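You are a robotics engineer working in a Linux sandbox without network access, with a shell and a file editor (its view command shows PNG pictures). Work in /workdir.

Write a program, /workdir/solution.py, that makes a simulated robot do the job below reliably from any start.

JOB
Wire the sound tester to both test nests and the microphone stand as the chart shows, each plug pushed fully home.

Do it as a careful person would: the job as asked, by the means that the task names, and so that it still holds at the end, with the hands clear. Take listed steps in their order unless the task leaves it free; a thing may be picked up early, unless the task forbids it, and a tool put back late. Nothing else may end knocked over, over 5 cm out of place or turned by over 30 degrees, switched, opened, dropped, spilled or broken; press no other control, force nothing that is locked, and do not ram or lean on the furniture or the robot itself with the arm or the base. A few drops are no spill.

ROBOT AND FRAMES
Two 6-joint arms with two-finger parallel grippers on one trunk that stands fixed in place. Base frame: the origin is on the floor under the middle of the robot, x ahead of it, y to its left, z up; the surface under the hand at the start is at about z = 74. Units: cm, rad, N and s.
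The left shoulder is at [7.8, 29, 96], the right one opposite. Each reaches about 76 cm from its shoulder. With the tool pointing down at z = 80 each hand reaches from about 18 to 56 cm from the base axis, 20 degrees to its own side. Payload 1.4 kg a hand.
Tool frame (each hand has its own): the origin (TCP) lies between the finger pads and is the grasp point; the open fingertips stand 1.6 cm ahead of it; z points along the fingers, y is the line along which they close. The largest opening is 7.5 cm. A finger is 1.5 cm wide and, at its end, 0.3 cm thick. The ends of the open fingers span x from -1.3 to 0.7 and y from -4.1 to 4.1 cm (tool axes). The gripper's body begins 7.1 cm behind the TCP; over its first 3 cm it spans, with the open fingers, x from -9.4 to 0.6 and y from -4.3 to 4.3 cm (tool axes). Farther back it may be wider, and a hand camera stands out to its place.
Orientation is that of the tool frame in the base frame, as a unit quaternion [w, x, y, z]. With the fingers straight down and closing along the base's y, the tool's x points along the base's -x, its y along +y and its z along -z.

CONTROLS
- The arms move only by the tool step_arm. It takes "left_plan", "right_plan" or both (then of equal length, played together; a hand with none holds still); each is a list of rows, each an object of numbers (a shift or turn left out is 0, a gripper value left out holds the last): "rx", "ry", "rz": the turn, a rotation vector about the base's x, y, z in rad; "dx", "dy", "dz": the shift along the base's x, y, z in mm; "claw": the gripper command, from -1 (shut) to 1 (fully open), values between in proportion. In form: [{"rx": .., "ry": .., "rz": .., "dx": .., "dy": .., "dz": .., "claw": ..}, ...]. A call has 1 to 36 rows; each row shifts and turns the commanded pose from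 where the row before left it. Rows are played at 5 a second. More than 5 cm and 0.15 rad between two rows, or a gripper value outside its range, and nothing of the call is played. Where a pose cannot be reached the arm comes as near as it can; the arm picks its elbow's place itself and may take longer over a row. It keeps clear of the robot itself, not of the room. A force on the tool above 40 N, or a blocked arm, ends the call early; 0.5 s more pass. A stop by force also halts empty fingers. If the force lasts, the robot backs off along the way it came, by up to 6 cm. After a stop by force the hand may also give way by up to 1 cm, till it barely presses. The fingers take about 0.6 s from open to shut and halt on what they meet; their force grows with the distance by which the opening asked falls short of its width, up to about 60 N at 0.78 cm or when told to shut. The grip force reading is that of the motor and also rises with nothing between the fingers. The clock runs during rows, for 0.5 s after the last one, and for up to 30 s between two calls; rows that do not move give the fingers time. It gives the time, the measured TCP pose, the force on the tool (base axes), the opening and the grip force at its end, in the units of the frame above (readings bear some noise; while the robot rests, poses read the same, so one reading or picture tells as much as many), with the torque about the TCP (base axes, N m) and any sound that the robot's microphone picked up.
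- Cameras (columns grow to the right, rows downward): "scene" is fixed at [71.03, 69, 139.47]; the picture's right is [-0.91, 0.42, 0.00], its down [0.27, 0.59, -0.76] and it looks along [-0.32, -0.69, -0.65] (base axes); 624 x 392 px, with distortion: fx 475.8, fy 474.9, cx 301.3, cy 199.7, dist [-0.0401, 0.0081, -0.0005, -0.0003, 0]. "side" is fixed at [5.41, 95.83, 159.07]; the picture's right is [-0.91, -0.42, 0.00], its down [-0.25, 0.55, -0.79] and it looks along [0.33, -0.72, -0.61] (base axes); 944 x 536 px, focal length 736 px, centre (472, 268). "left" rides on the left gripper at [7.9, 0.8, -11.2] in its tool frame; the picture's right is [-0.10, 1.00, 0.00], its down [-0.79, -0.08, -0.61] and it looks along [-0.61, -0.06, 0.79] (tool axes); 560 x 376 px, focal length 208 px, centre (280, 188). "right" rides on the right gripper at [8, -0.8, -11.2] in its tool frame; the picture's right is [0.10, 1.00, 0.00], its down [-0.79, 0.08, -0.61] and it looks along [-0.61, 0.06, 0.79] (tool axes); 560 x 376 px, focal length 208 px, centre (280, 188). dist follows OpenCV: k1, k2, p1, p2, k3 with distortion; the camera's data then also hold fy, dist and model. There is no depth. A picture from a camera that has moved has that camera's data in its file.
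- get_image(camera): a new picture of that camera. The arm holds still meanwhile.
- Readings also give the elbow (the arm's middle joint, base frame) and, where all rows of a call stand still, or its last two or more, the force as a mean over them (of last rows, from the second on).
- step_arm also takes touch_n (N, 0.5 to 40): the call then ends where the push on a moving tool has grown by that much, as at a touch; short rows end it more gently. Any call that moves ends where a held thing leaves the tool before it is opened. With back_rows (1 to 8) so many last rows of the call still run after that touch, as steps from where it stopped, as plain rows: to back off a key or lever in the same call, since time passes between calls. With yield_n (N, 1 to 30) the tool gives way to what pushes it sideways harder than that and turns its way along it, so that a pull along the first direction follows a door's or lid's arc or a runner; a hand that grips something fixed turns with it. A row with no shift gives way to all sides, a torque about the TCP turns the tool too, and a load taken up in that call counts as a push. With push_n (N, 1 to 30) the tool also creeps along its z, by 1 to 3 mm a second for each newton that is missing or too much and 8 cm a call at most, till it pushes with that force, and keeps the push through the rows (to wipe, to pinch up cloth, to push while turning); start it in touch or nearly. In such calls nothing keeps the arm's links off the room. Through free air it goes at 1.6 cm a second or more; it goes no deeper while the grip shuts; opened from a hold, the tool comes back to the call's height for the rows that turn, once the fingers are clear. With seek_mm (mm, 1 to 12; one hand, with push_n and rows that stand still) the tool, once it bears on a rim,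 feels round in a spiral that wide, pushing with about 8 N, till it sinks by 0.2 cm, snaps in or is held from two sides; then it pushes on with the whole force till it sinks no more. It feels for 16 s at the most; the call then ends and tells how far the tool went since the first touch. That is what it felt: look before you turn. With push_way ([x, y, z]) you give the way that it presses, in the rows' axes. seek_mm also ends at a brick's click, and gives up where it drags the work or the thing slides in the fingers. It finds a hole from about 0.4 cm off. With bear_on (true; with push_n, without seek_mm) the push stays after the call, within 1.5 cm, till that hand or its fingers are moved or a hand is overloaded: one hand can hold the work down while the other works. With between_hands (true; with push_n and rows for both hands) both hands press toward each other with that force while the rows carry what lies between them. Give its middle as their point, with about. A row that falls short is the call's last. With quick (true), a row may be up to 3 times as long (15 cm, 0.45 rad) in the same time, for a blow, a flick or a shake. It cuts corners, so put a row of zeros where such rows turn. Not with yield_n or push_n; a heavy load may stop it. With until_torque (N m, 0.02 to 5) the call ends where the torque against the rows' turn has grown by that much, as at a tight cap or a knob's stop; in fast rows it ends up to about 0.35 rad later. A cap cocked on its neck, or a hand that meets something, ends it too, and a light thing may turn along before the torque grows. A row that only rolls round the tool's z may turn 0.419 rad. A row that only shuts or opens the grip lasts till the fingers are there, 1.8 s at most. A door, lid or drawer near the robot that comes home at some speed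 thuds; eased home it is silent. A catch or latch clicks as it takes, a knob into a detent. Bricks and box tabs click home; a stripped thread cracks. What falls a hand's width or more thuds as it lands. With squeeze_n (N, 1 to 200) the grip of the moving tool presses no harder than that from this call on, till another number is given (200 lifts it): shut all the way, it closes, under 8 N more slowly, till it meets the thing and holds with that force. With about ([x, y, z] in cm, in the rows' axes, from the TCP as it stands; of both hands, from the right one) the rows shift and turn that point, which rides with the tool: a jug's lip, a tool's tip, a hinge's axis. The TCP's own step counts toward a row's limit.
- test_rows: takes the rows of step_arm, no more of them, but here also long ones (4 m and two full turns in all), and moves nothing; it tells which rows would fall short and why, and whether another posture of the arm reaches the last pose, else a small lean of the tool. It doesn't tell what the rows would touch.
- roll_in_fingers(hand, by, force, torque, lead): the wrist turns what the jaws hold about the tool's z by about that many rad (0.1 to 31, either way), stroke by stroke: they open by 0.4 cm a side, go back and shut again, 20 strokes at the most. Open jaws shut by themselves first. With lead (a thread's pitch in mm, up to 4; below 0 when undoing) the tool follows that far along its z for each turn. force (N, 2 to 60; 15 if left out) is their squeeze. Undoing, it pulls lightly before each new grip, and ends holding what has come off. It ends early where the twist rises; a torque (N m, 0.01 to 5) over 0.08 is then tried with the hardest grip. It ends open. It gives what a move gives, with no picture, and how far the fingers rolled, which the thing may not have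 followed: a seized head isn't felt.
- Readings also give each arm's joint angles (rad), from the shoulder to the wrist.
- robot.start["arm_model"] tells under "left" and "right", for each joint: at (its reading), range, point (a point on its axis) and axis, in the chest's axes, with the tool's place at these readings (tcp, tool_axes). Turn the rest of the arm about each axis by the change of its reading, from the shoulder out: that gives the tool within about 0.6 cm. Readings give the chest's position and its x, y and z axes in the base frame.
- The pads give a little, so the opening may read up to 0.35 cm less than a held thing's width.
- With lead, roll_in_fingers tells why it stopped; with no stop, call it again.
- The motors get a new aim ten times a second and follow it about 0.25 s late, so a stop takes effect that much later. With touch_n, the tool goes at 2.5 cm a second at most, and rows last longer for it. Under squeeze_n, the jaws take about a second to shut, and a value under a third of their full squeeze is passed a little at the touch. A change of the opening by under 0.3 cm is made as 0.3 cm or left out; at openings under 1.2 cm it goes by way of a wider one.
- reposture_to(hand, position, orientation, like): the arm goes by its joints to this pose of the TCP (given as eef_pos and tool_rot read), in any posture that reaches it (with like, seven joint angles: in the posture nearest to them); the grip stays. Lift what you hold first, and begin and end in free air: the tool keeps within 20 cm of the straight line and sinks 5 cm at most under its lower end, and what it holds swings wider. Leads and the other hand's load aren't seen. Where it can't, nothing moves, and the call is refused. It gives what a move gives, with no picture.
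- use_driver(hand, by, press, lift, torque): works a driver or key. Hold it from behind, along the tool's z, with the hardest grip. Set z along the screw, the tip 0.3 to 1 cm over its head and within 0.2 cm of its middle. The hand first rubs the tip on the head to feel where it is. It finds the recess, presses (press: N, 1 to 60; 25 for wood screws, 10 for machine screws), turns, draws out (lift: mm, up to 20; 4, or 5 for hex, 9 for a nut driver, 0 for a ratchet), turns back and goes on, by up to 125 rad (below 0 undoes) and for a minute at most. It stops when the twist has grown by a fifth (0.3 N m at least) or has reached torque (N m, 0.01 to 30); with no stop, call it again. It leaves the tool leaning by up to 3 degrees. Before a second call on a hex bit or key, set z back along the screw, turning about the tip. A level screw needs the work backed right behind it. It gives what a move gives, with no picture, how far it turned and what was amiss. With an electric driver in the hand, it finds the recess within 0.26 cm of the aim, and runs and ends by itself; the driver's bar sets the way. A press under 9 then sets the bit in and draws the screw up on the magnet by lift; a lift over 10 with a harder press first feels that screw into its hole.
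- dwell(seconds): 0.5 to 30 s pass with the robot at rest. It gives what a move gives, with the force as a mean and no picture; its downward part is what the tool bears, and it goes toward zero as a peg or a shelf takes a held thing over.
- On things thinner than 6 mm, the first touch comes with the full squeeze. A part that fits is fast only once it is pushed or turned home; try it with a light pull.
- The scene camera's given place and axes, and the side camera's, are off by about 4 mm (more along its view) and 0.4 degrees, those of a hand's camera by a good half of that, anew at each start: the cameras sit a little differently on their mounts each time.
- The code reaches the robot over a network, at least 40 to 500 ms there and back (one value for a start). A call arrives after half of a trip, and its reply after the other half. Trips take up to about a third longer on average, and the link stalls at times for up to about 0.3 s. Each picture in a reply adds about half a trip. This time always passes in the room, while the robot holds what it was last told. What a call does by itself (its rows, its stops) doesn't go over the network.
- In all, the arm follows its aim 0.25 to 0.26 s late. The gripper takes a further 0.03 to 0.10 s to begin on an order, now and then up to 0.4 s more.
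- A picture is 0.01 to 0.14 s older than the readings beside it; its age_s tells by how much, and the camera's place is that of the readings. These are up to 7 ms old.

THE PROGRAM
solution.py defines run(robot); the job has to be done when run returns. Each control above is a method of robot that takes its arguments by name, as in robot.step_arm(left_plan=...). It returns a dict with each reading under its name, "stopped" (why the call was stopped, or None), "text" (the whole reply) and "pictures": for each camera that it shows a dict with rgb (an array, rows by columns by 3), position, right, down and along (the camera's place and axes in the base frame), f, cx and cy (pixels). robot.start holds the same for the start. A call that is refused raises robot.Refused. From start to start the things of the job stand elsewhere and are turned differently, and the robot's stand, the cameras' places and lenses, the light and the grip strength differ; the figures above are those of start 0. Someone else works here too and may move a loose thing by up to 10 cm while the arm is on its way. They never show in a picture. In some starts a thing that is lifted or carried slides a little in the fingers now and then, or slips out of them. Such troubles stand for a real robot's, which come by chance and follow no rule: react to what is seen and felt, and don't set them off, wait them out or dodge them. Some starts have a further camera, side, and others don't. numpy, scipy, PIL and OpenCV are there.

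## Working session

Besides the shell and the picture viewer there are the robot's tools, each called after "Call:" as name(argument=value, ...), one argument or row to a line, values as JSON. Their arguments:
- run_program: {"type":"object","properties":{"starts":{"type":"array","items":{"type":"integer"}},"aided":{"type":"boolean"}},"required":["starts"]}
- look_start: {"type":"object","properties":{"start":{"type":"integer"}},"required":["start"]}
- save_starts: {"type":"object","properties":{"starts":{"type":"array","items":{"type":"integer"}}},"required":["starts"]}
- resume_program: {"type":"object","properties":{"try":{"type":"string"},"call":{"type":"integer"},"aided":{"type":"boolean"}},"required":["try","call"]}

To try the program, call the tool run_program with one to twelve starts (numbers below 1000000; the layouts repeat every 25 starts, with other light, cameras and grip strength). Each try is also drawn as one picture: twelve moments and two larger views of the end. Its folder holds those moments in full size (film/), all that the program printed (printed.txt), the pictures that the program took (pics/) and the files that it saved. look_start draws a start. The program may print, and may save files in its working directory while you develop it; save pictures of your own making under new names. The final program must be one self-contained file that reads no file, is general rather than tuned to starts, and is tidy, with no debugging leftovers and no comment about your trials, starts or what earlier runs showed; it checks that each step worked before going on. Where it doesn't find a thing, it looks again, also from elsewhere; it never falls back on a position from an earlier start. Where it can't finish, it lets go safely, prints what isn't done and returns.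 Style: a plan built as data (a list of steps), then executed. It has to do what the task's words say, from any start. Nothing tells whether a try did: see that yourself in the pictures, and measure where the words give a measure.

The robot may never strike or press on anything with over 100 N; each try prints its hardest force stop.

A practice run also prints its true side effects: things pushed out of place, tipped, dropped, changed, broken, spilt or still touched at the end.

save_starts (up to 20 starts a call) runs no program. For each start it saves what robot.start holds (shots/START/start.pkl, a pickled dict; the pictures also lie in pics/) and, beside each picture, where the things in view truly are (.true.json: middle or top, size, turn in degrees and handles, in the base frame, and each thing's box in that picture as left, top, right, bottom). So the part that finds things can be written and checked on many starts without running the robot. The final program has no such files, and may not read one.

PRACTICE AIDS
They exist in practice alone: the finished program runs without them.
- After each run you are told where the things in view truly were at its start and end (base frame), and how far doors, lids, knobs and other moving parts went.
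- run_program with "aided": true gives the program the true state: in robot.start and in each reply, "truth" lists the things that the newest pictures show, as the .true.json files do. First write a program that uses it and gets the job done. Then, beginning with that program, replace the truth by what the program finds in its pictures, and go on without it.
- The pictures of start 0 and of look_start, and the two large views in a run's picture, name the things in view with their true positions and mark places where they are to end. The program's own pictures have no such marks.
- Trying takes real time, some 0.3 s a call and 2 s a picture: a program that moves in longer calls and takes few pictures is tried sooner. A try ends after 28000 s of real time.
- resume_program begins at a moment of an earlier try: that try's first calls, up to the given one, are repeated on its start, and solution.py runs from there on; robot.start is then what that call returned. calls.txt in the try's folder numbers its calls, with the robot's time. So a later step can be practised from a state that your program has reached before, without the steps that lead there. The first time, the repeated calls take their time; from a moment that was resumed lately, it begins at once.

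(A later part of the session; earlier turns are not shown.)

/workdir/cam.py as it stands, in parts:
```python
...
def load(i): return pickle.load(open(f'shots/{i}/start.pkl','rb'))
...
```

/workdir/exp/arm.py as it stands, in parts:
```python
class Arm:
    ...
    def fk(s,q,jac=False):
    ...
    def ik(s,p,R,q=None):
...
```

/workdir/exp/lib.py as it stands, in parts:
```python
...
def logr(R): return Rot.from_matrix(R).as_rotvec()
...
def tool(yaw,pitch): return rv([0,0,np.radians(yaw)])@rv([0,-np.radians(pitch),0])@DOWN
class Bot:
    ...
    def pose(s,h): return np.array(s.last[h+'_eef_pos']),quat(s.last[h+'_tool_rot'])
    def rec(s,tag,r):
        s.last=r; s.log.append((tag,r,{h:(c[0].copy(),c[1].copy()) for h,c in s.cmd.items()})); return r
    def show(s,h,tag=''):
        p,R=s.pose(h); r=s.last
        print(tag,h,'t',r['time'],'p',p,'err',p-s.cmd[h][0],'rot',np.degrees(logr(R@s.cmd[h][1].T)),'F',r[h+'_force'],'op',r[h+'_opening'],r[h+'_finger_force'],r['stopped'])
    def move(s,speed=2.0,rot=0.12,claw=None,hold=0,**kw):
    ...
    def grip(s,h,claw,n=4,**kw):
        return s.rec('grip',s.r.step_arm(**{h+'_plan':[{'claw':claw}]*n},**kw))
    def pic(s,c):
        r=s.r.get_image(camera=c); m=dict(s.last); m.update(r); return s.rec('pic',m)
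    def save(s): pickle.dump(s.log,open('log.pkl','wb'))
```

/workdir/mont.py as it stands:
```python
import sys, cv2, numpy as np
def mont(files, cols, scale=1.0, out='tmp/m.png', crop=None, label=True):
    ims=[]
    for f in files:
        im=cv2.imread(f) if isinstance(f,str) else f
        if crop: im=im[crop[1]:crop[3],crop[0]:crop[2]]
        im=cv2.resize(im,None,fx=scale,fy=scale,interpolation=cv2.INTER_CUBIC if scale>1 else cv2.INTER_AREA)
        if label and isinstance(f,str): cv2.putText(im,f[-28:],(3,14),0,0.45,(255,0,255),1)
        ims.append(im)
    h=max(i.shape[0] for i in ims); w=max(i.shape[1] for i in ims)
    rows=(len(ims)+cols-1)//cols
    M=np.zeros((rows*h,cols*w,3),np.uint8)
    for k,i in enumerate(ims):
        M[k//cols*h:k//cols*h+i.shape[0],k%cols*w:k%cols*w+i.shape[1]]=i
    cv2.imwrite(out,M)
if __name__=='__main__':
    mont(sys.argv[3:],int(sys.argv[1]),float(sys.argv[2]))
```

```bash
cd /workdir; cat > exp/lib2.py <<'E'
DB=np.array([9,17,16,17,12,12])/1000.
class Bot2(Bot):
    def __init__(s,robot):
        super().__init__(robot); st=robot.start
        s.A={h:Arm(st['arm_model'][h],np.array(st['chest position'])) for h in ('left','right')}
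    def Q(s,h): return np.array(s.last[h+'_joint angles'])[[0,1,3,4,5,6]]
    def fine(s,h,p,R,n=4,tol=0.12):
        A=s.A[h]; qt,e=A.ik(np.array(p,float),R,s.Q(h))
        for i in range(n):
            d=qt-s.Q(h)
            qc=np.where(np.abs(d)>0.002,qt+np.sign(d)*DB*(0.9+0.1*i),s.Q(h))
            s.move(hold=2,**{h:A.fk(qc)})
            pp,RR=s.pose(h)
            if np.linalg.norm(pp-p)<tol: break
        print('fine',h,i+1,pp-p,np.degrees(logr(RR@R.T)))
E
cat > exp/e3.py <<'E'
def run(robot):
    b=Bot2(robot); h='left'
    R=tool(-7,-30); c=np.array([33.8,14.7,74.6])
    b.move(left=(c+[0,0,8],R),right=((30,-8,88),tool(80,10)),claw=-0.2)
    b.fine(h,c+[0,0,5],R); b.pic(h); b.pic('right')
    b.fine(h,c+[0,0,2.5],R); b.pic(h); b.pic('right')
    r=b.move(left=(b.cmd[h][0]-[0,0,3],b.cmd[h][1]),touch_n=5,speed=.3); print(r['text'][:300]); b.show(h); b.pic(h); b.pic('right'); b.pic('side')
    r=b.move(left=b.cmd[h],hold=2); b.show(h)
    b.save()
E
cat exp/lib.py exp/arm.py exp/lib2.py exp/e3.py > solution.py
cat > v.py <<'E'
"view pictures of a run: v.py run cols scale [crop x0,y0,x1,y1] names/last-N"
import sys,glob,os
from mont import *
run=sorted(glob.glob('runs/*'))[-1] if sys.argv[1]=='-' else sorted(glob.glob('runs/%s*'%sys.argv[1]))[-1]
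a=sys.argv[4:]; crop=None
if a and ',' in a[0]: crop=tuple(map(int,a[0].split(','))); a=a[1:]
fs=[f for f in sorted(glob.glob(run+'/pics/*.png'),key=lambda f:int(os.path.basename(f).split('_')[0])) if not os.path.basename(f).startswith('000')]
if a and a[0] in('left','right','scene','side'): fs=[f for f in fs if a[0] in os.path.basename(f)]; a=a[1:]
if a and a[0].startswith('-'): fs=fs[int(a[0]):]
elif a: fs=[f for f in fs if str(int(os.path.basename(f).split('_')[0])) in a]
mont(fs,int(sys.argv[2]),float(sys.argv[3]),crop=crop)
E
```

```text
(no output)
```

Call:
run_program(
  starts=[0],
  aided=true,
)

```text
start 0: the program ran to its end; ended at 19 s after 18 calls; force stops 0; side effects: none; picture: runs/005_start0/film.png
truly, at the start (base frame, cm): red lead middle [47.4, 26.9, 74.2]; red plug middle [43.3, 34.8, 74.6], turned -114.0 degrees; red plug middle [41.2, 30.0, 74.6], turned -114.0 degrees; white lead middle [43.8, 11.9, 74.3]; white plug middle [33.8, 14.7, 74.6], turned -97.0 degrees; white plug middle [33.2, 9.6, 74.6], turned -97.0 degrees; white lead middle [42.6, -4.9, 74.3]; white plug middle [34.3, 2.8, 74.6], turned -120.0 degrees; white plug middle [31.7, -1.6, 74.6], turned -120.0 degrees; red lead middle [35.0, -3.7, 74.7]; red plug middle [24.2, -3.9, 74.6], turned -74.0 degrees; red plug middle [25.6, -8.9, 74.6], turned -74.0 degrees; yellow lead middle [39.5, -29.4, 74.3]; yellow plug middle [31.2, -20.4, 74.7], turned -125.0 degrees; yellow plug middle [28.2, -24.6, 74.7], turned -125.0 degrees; test speaker middle [63.8, -16.0, 80.6], turned -90.0 degrees
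truly, at the end (base frame, cm): red lead middle [47.4, 26.9, 74.2]; red plug middle [43.3, 34.8, 74.6], turned -114.0 degrees; red plug middle [41.2, 30.0, 74.6], turned -114.0 degrees; white lead middle [43.8, 11.9, 74.3]; white plug middle [33.8, 14.7, 74.6], turned -97.0 degrees; white plug middle [33.2, 9.6, 74.6], turned -97.0 degrees; white lead middle [42.6, -4.9, 74.3]; white plug middle [34.3, 2.8, 74.6], turned -120.0 degrees; white plug middle [31.7, -1.6, 74.6], turned -120.0 degrees; red lead middle [35.0, -3.7, 74.7]; red plug middle [24.2, -3.9, 74.6], turned -74.0 degrees; red plug middle [25.6, -8.9, 74.6], turned -74.0 degrees; yellow lead middle [39.5, -29.4, 74.3]; yellow plug middle [28.2, -24.6, 74.7], turned -125.0 degrees; test speaker middle [63.8, 28.0, 80.6], turned -90.0 degrees; test speaker middle [63.8, -16.0, 80.6], turned -90.0 degrees
fine left 4 [0.   0.23 0.07] [0.1  0.29 0.22]
fine left 4 [0.19 0.05 0.05] [-0.19 -0.27  0.16]
time: 16.4
left_eef_pos: [33.72, 14.81, 76.46]
left_tool_rot: [-0.269, 0.054, 0.962, 0.013]
left_force: [0.0, 1.2, 1.6]
left_ft_torque: [-0.05, -0.03, 0.06]
left_opening: 2.96
left_finger_force: 0.0
left_joint angles: [0.391, 1.1, 0.0, 1.26, 1.309, 1.424, 0.241]
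left_elbow: [29.6, 20.31, 108.01]
rig
 left t 16.4 p [33.72 14.81 76.46] err [-0.38  0.12  2.8 ] rot [ 0.54  0.92 -0.4 ] F [0.0, 1.2, 1.6] op 2.96 0.0 stopped in row 9 (left hand): the force on the tool changed by as much as was asked; the commanded pose now lies on the row's line, as far along as the tool got
 left t 18.5 p [33.72 14.81 76.46] err [-0.38  0.12  2.8 ] rot [ 0.54  0.92 -0.4 ] F [0.5, 0.7, 1.6] op 2.96 0.1 None
```

```bash
cd /workdir; python3 v.py - 2 2 100,40,460,260 -7
```

```text
(no output)
```

View /workdir/tmp/m.png

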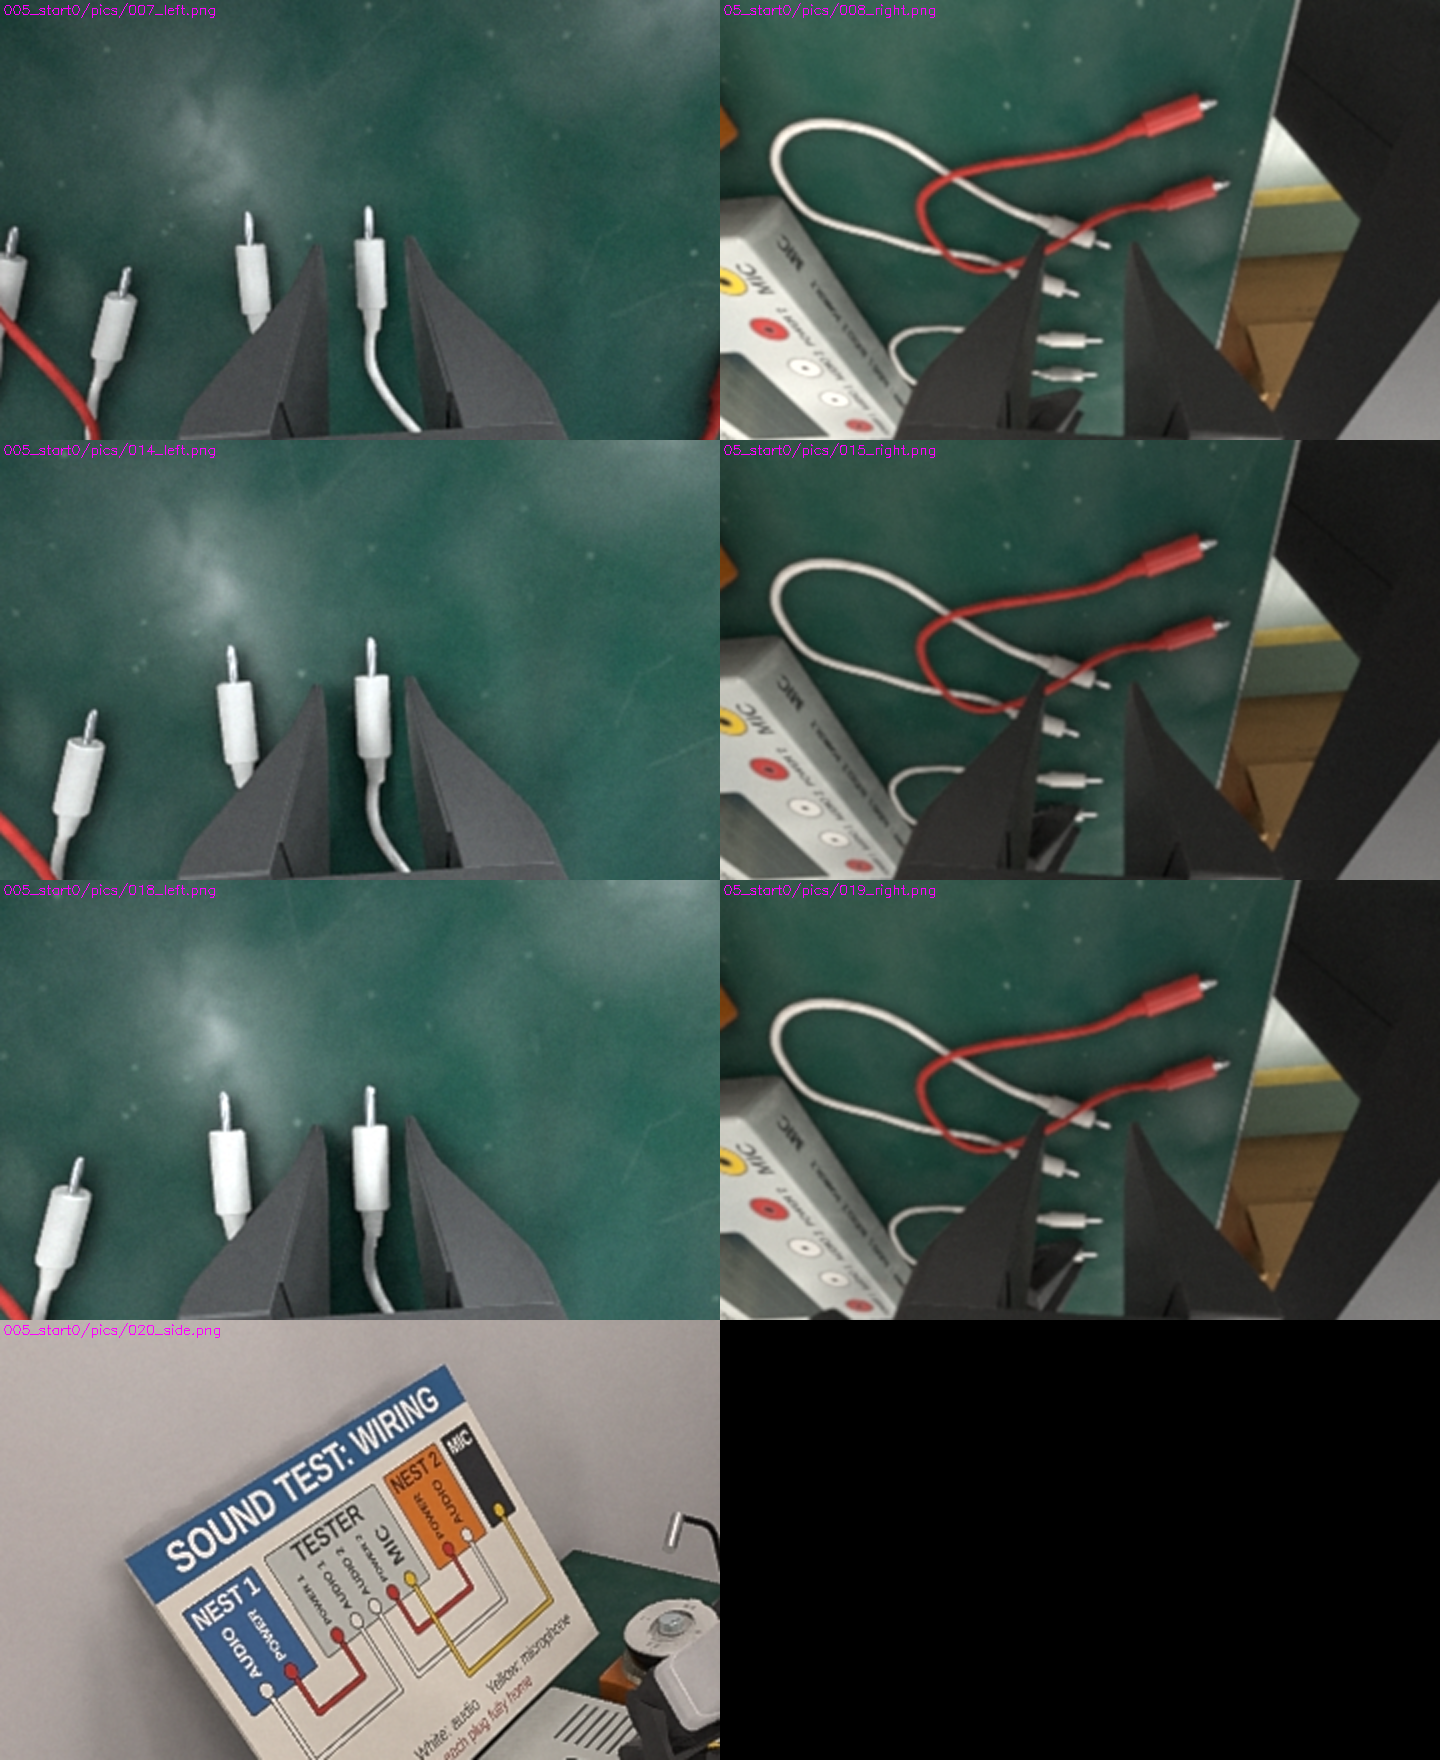

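```bash
cd /workdir; cat > exp/e3.py <<'E'
def run(robot):
    b=Bot2(robot); h='left'
    R=tool(-7,-32); c=np.array([34.5,14.7,74.6])
    b.move(left=(c+[0,0,8],R),right=((36,-4,90),tool(80,30)),claw=-0.2); b.grip('right',1)
    b.fine(h,c+[0,0,2.5],R,n=2)
    for i in range(5):
        r=b.move(left=(b.cmd[h][0]-[0,0,.4],b.cmd[h][1]),hold=2); b.show(h)
    b.pic(h); b.pic('right')
    r=b.move(left=(b.cmd[h][0]+[0,0,.8],b.cmd[h][1]),hold=2); b.show(h)
    b.grip(h,-1,6); b.show(h); b.pic(h); b.pic('right')
    b.move(left=(c+[0,0,10],R),speed=1); b.pic(h);b.pic('side')
    b.move(left=((44,12,87),tool(0,58)),right=((48,-10,94),tool(70,30)),speed=1,rot=.08,hold=3); b.pic(h);b.pic('side')
    b.fine(h,np.array([52,10.5,83.5]),tool(0,58),n=3); b.pic(h);b.pic('side'); b.pic('right'); b.pic('scene')
    b.save()
E
cat exp/lib.py exp/arm.py exp/lib2.py exp/e3.py > solution.py
```

```text
(no output)
```

Call:
run_program(
  starts=[0],
  aided=true,
)

```text
start 0: the program ran to its end; ended at 32 s after 28 calls; force stops 0; side effects: audio lead1 a is still touched; picture: runs/006_start0/film.png
truly, at the start (base frame, cm): red lead middle [47.4, 26.9, 74.2]; red plug middle [43.3, 34.8, 74.6], turned -114.0 degrees; red plug middle [41.2, 30.0, 74.6], turned -114.0 degrees; white lead middle [43.8, 11.9, 74.3]; white plug middle [33.8, 14.7, 74.6], turned -97.0 degrees; white plug middle [33.2, 9.6, 74.6], turned -97.0 degrees; white lead middle [42.6, -4.9, 74.3]; white plug middle [34.3, 2.8, 74.6], turned -120.0 degrees; white plug middle [31.7, -1.6, 74.6], turned -120.0 degrees; red lead middle [35.0, -3.7, 74.7]; red plug middle [24.2, -3.9, 74.6], turned -74.0 degrees; red plug middle [25.6, -8.9, 74.6], turned -74.0 degrees; yellow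 lead middle [39.5, -29.4, 74.3]; yellow plug middle [31.2, -20.4, 74.7], turned -125.0 degrees; yellow plug middle [28.2, -24.6, 74.7], turned -125.0 degrees; test speaker middle [63.8, -16.0, 80.6], turned -90.0 degrees
truly, at the end (base frame, cm): red lead middle [47.4, 26.9, 74.2]; red plug middle [43.3, 34.8, 74.6], turned -114.0 degrees; red plug middle [41.2, 30.0, 74.6], turned -114.0 degrees; white lead middle [49.0, 10.4, 80.6]; white plug middle [52.2, 10.2, 83.0], turned -85.0 degrees; white plug middle [32.8, 8.0, 74.8], turned 78.0 degrees; white lead middle [42.6, -4.9, 74.3]; white plug middle [34.3, 2.8, 74.6], turned -120.0 degrees; white plug middle [31.7, -1.6, 74.6], turned -120.0 degrees; red lead middle [35.0, -3.7, 74.7]; red plug middle [24.2, -3.9, 74.6], turned -74.0 degrees; red plug middle [25.6, -8.9, 74.6], turned -74.0 degrees; yellow lead middle [39.5, -29.4, 74.3]; yellow plug middle [31.2, -20.4, 74.7], turned -125.0 degrees; yellow plug middle [28.2, -24.6, 74.7], turned -125.0 degrees; test speaker middle [63.8, -16.0, 80.6], turned -90.0 degrees
fine left 2 [ 0.22 -0.18  0.08] [-0.06 -0.61 -0.15]
 left t 9.5 p [34.59 14.59 76.97] err [0.06 0.21 0.72] rot [ 0.01 -0.18  0.28] F [-3.7, 1.0, 1.2] op 2.96 0.0 None
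 left t 10.7 p [34.45 14.63 76.61] err [-0.08  0.25  0.76] rot [0.19 0.28 0.36] F [-4.2, 2.2, 1.7] op 2.96 0.0 None
 left t 11.9 p [34.48 14.6  76.47] err [-0.05  0.22  1.02] rot [0.08 0.29 0.39] F [-4.7, 2.8, 3.1] op 2.96 0.2 None
 left t 13.2 p [34.48 14.6  76.47] err [-0.05  0.22  1.42] rot [0.19 0.28 0.36] F [-3.6, 1.9, 3.3] op 2.96 0.1 None
 left t 14.5 p [34.49 14.59 76.46] err [-0.04  0.21  1.81] rot [0.31 0.52 0.33] F [-2.9, 2.2, 5.3] op 2.96 0.1 None
 left t 16.1 p [34.49 14.59 76.48] err [-0.04  0.21  1.03] rot [0.31 0.52 0.33] F [-0.8, 1.3, 4.2] op 2.96 0.1 None
 left t 18.1 p [34.49 14.44 76.46] err [-0.04  0.06  1.01] rot [0.   0.4  0.54] F [-3.2, 1.7, 2.8] op 1.07 60.5 None
fine left 3 [-0.16  0.1  -0.85] [0.  0.1 0. ]
```

```bash
cd /workdir; python3 v.py - 3 1 0,0,660,440 -12
```

```text
(no output)
```

View /workdir/tmp/m.png

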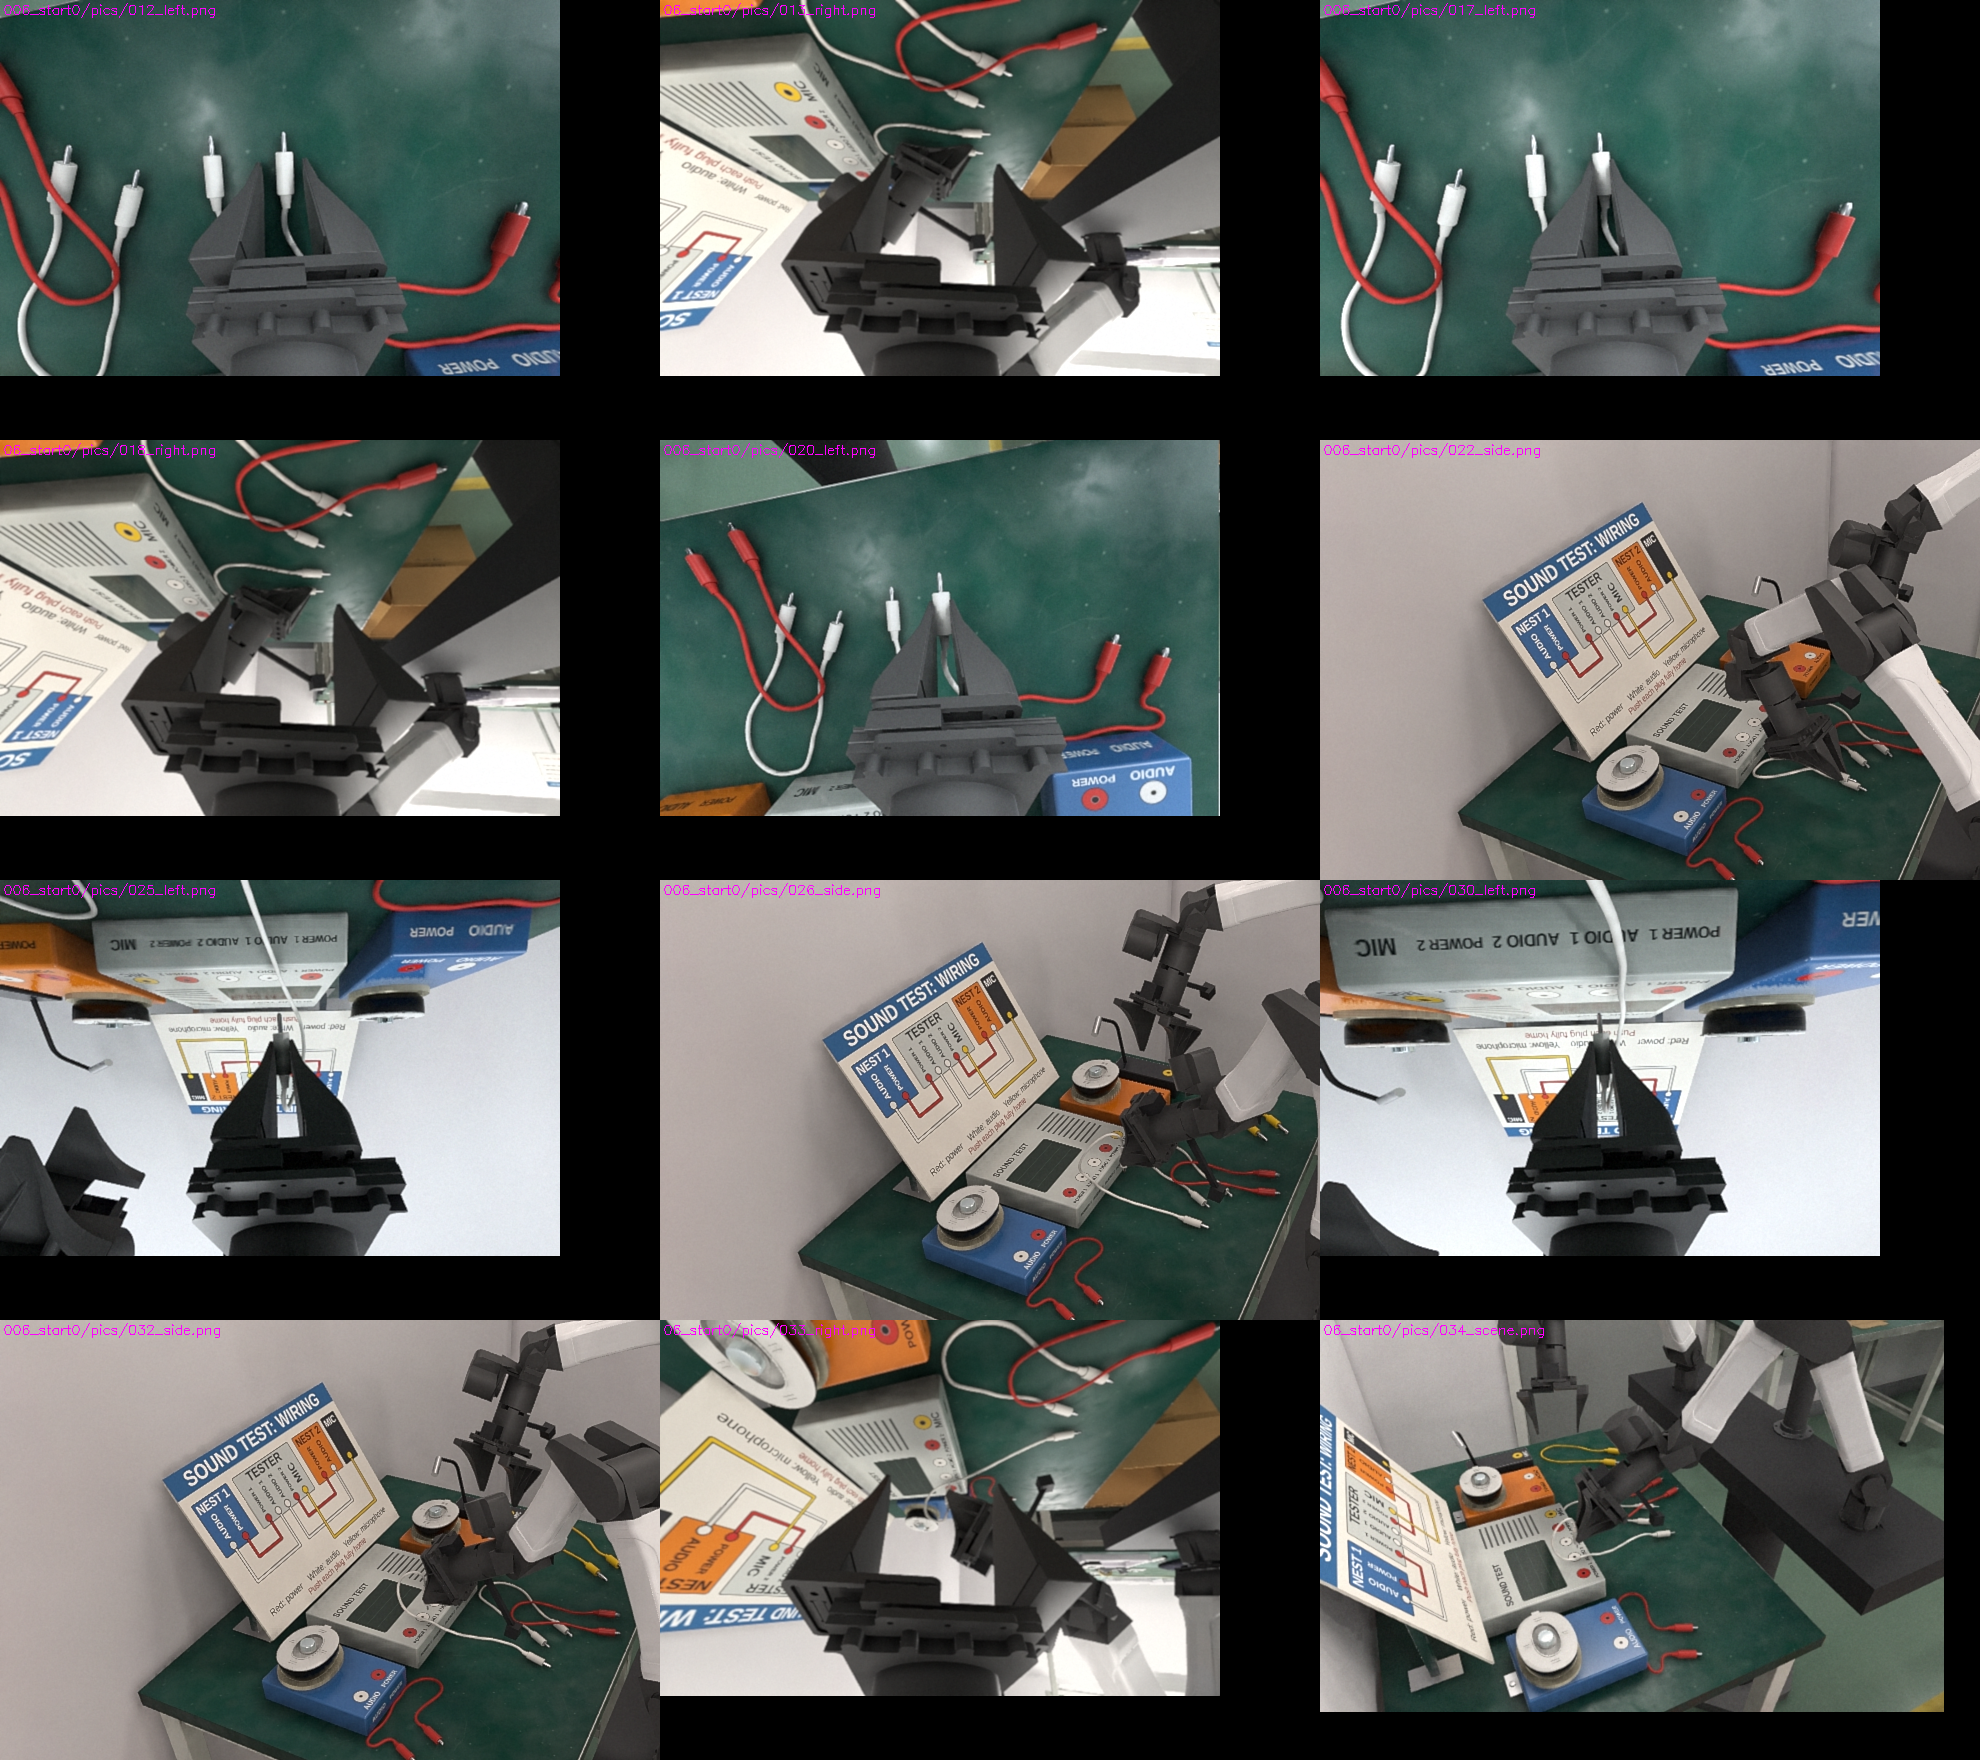

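```bash
cd /workdir; python3 v.py - 2 4 170,50,400,230 30 33 17 25
```

```text
(no output)
```

View /workdir/tmp/m.png

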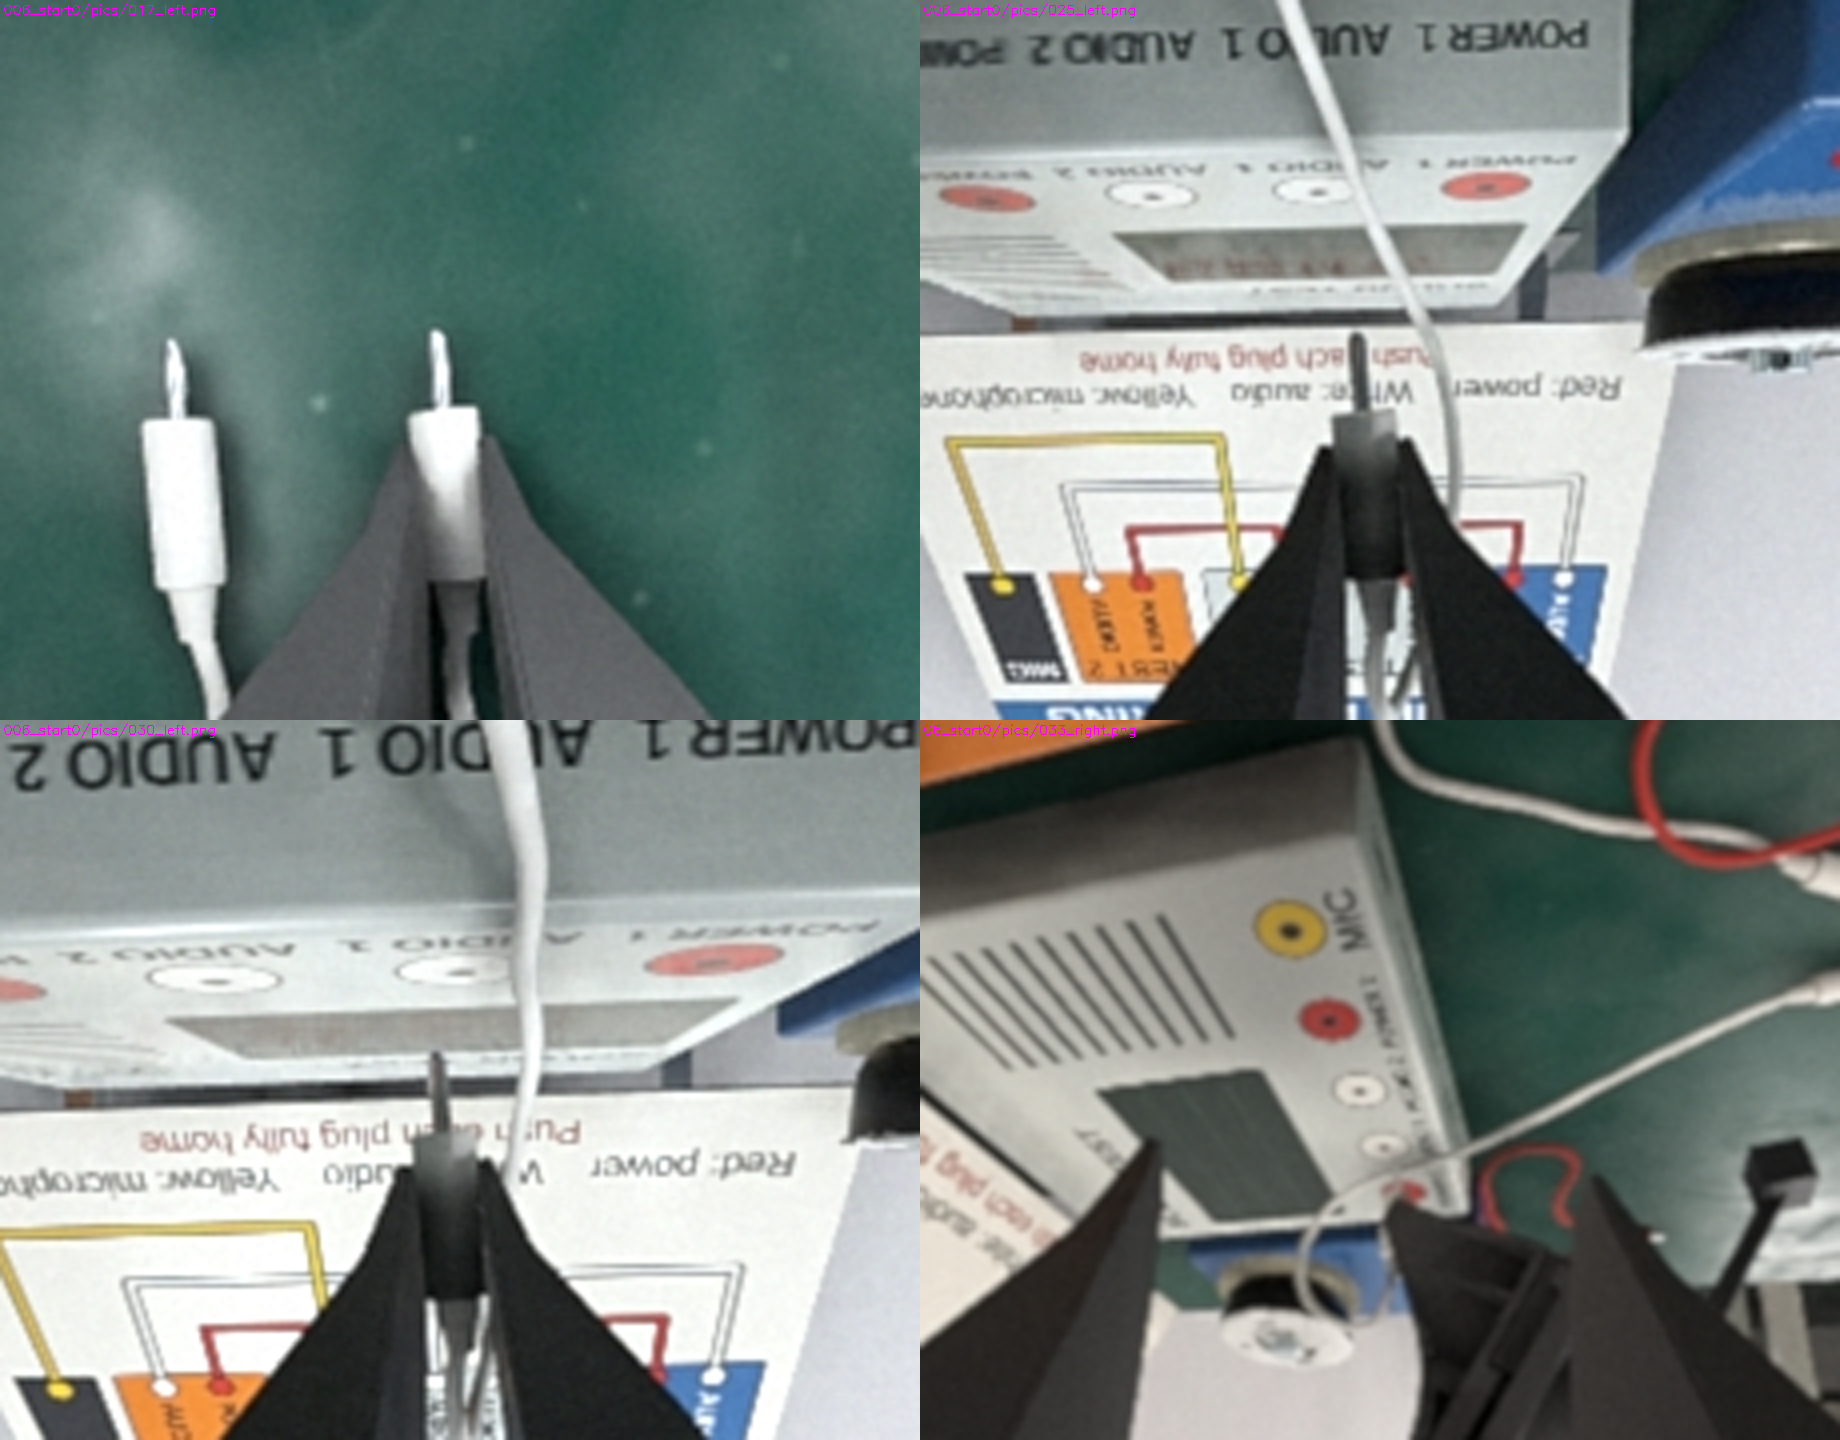

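```bash
cd /workdir; cat > exp/lib2.py <<'E'
DB=np.array([9,17,16,17,12,12])/1000.
LOG=open('out.txt','w')
def log(*a): print(*a,file=LOG,flush=True)
class Bot2(Bot):
    def __init__(s,robot,model=None):
        super().__init__(robot); st=model or robot.start
        s.A={h:Arm(st['arm_model'][h],np.array(st['chest position'])) for h in ('left','right')}
        s.g={h:np.zeros(6) for h in s.A}
    def show(s,h,tag=''):
        p,R=s.pose(h); r=s.last
        log(tag,h[0],'t',r['time'],'p',p,'err',p-s.cmd[h][0],'rot',np.degrees(logr(R@s.cmd[h][1].T)),'F',r[h+'_force'],'op',r[h+'_opening'],r[h+'_finger_force'],r['stopped'])
    def Q(s,h): return np.array(s.last[h+'_joint angles'])[[0,1,3,4,5,6]]
    def fine(s,h,p,R,n=5,tol=0.12):
        A=s.A[h]; qt,e=A.ik(np.array(p,float),R,s.Q(h)); g=s.g[h]
        for i in range(n):
            q0=s.Q(h); d=qt-q0; sg=np.where(np.abs(d)>0.0025,np.sign(d),0)
            qc=np.where(sg!=0,qt,q0)+g+sg*DB*0.9
            s.move(hold=2,**{h:A.fk(qc)})
            q=s.Q(h); g+=np.where(sg!=0,0.7*(qt-q),0)
            pp,RR=s.pose(h)
            if np.linalg.norm(pp-p)<tol: break
        log('fine',h,i+1,pp-p,np.degrees(logr(RR@R.T)),'g',g*1000)
    def true(s,name,near,cam='side'):
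        r=s.pic(cam); c=[x for x in r['truth']['things'] if x['name']==name] if isinstance(r['truth'],dict) else [x for x in r['truth'] if x['name']==name]
        return min(c,key=lambda x:np.linalg.norm(np.array(x['centre'])-near))
E
cat > exp/e4.py <<'E'
def run(robot):
    b=Bot2(robot,pickle.load(open('/workdir/shots/0/start.pkl','rb'))); h='left'
    b.last=robot.dwell(seconds=.5); b.cmd={h:b.pose(h) for h in b.cmd}
    R=tool(0,58); S=np.array([53,10.5,78.])
    for off,mode in [((0,0),'plain'),((.3,0),'plain'),((.3,0),'seek'),((-.3,.2),'seek')]:
        log('=====',off,mode)
        for k in range(2):
            t=b.true('white plug',S+[0,0,4],'left'); log(t)
            b.fine(h,b.pose(h)[0]+S+[off[0],off[1],3.3]-t['centre'],R)
        t=b.true('white plug',S+[0,0,4],'left'); log(t)
        p0=b.pose(h)[0]
        if mode=='plain':
            for i in range(8):
                b.move(left=(b.cmd[h][0]-[0,0,.6],b.cmd[h][1]),hold=2); b.show(h)
        else:
            b.move(left=(b.cmd[h][0]-[0,0,1.2],b.cmd[h][1]),hold=2); b.show(h)
            r=b.rec('seek',robot.step_arm(left_plan=[{'dx':0}]*10,push_n=25,seek_mm=5,push_way=[0,0,-1])); b.show(h); log([l for l in r['text'].split('\n') if not l.startswith(('left_','right_','chest'))])
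            b.cmd[h]=b.pose(h)
        t=b.true('white plug',S+[0,0,4],'left'); log(t)
        for i in range(12):
            b.move(left=(b.cmd[h][0]+[0,0,1],b.cmd[h][1]),hold=1); b.show(h,'up')
            if b.pose(h)[0][2]>p0[2]: break
    b.save()
E
cat exp/lib.py exp/arm.py exp/lib2.py exp/e4.py > solution.py
```

```text
(no output)
```

Call:
resume_program(
  try="006_start0",
  call=28,
  aided=true,
)

```text
start 0: the program ran to its end; ended at 179 s after 113 calls; force stops 9, the hardest at 46 N; side effects: none; picture: runs/007_start0/film.png
truly, at the start (base frame, cm): red lead middle [47.4, 26.9, 74.2]; red plug middle [43.3, 34.8, 74.6], turned -114.0 degrees; red plug middle [41.2, 30.0, 74.6], turned -114.0 degrees; white lead middle [43.8, 11.9, 74.3]; white plug middle [33.8, 14.7, 74.6], turned -97.0 degrees; white plug middle [33.2, 9.6, 74.6], turned -97.0 degrees; white lead middle [42.6, -4.9, 74.3]; white plug middle [34.3, 2.8, 74.6], turned -120.0 degrees; white plug middle [31.7, -1.6, 74.6], turned -120.0 degrees; red lead middle [35.0, -3.7, 74.7]; red plug middle [24.2, -3.9, 74.6], turned -74.0 degrees; red plug middle [25.6, -8.9, 74.6], turned -74.0 degrees; yellow lead middle [39.5, -29.4, 74.3]; yellow plug middle [31.2, -20.4, 74.7], turned -125.0 degrees; yellow plug middle [28.2, -24.6, 74.7], turned -125.0 degrees; test speaker middle [63.8, -16.0, 80.6], turned -90.0 degrees
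truly, at the end (base frame, cm): red lead middle [47.4, 26.9, 74.2]; red plug middle [43.3, 34.8, 74.6], turned -114.0 degrees; red plug middle [41.2, 30.0, 74.6], turned -114.0 degrees; white lead middle [49.2, 10.0, 79.7]; white plug middle [53.0, 10.5, 80.2], turned -99.0 degrees; white plug middle [32.9, 7.9, 74.7], turned 87.0 degrees; white lead middle [42.6, -4.9, 74.3]; white plug middle [34.3, 2.8, 74.6], turned -120.0 degrees; white plug middle [31.7, -1.6, 74.6], turned -120.0 degrees; red lead middle [35.0, -3.7, 74.7]; red plug middle [24.2, -3.9, 74.6], turned -74.0 degrees; red plug middle [25.6, -8.9, 74.6], turned -74.0 degrees; yellow lead middle [39.5, -29.4, 74.3]; yellow plug middle [31.2, -20.4, 74.7], turned -125.0 degrees; yellow plug middle [28.2, -24.6, 74.7], turned -125.0 degrees; test speaker middle [63.8, -16.0, 80.6], turned -90.0 degrees
```

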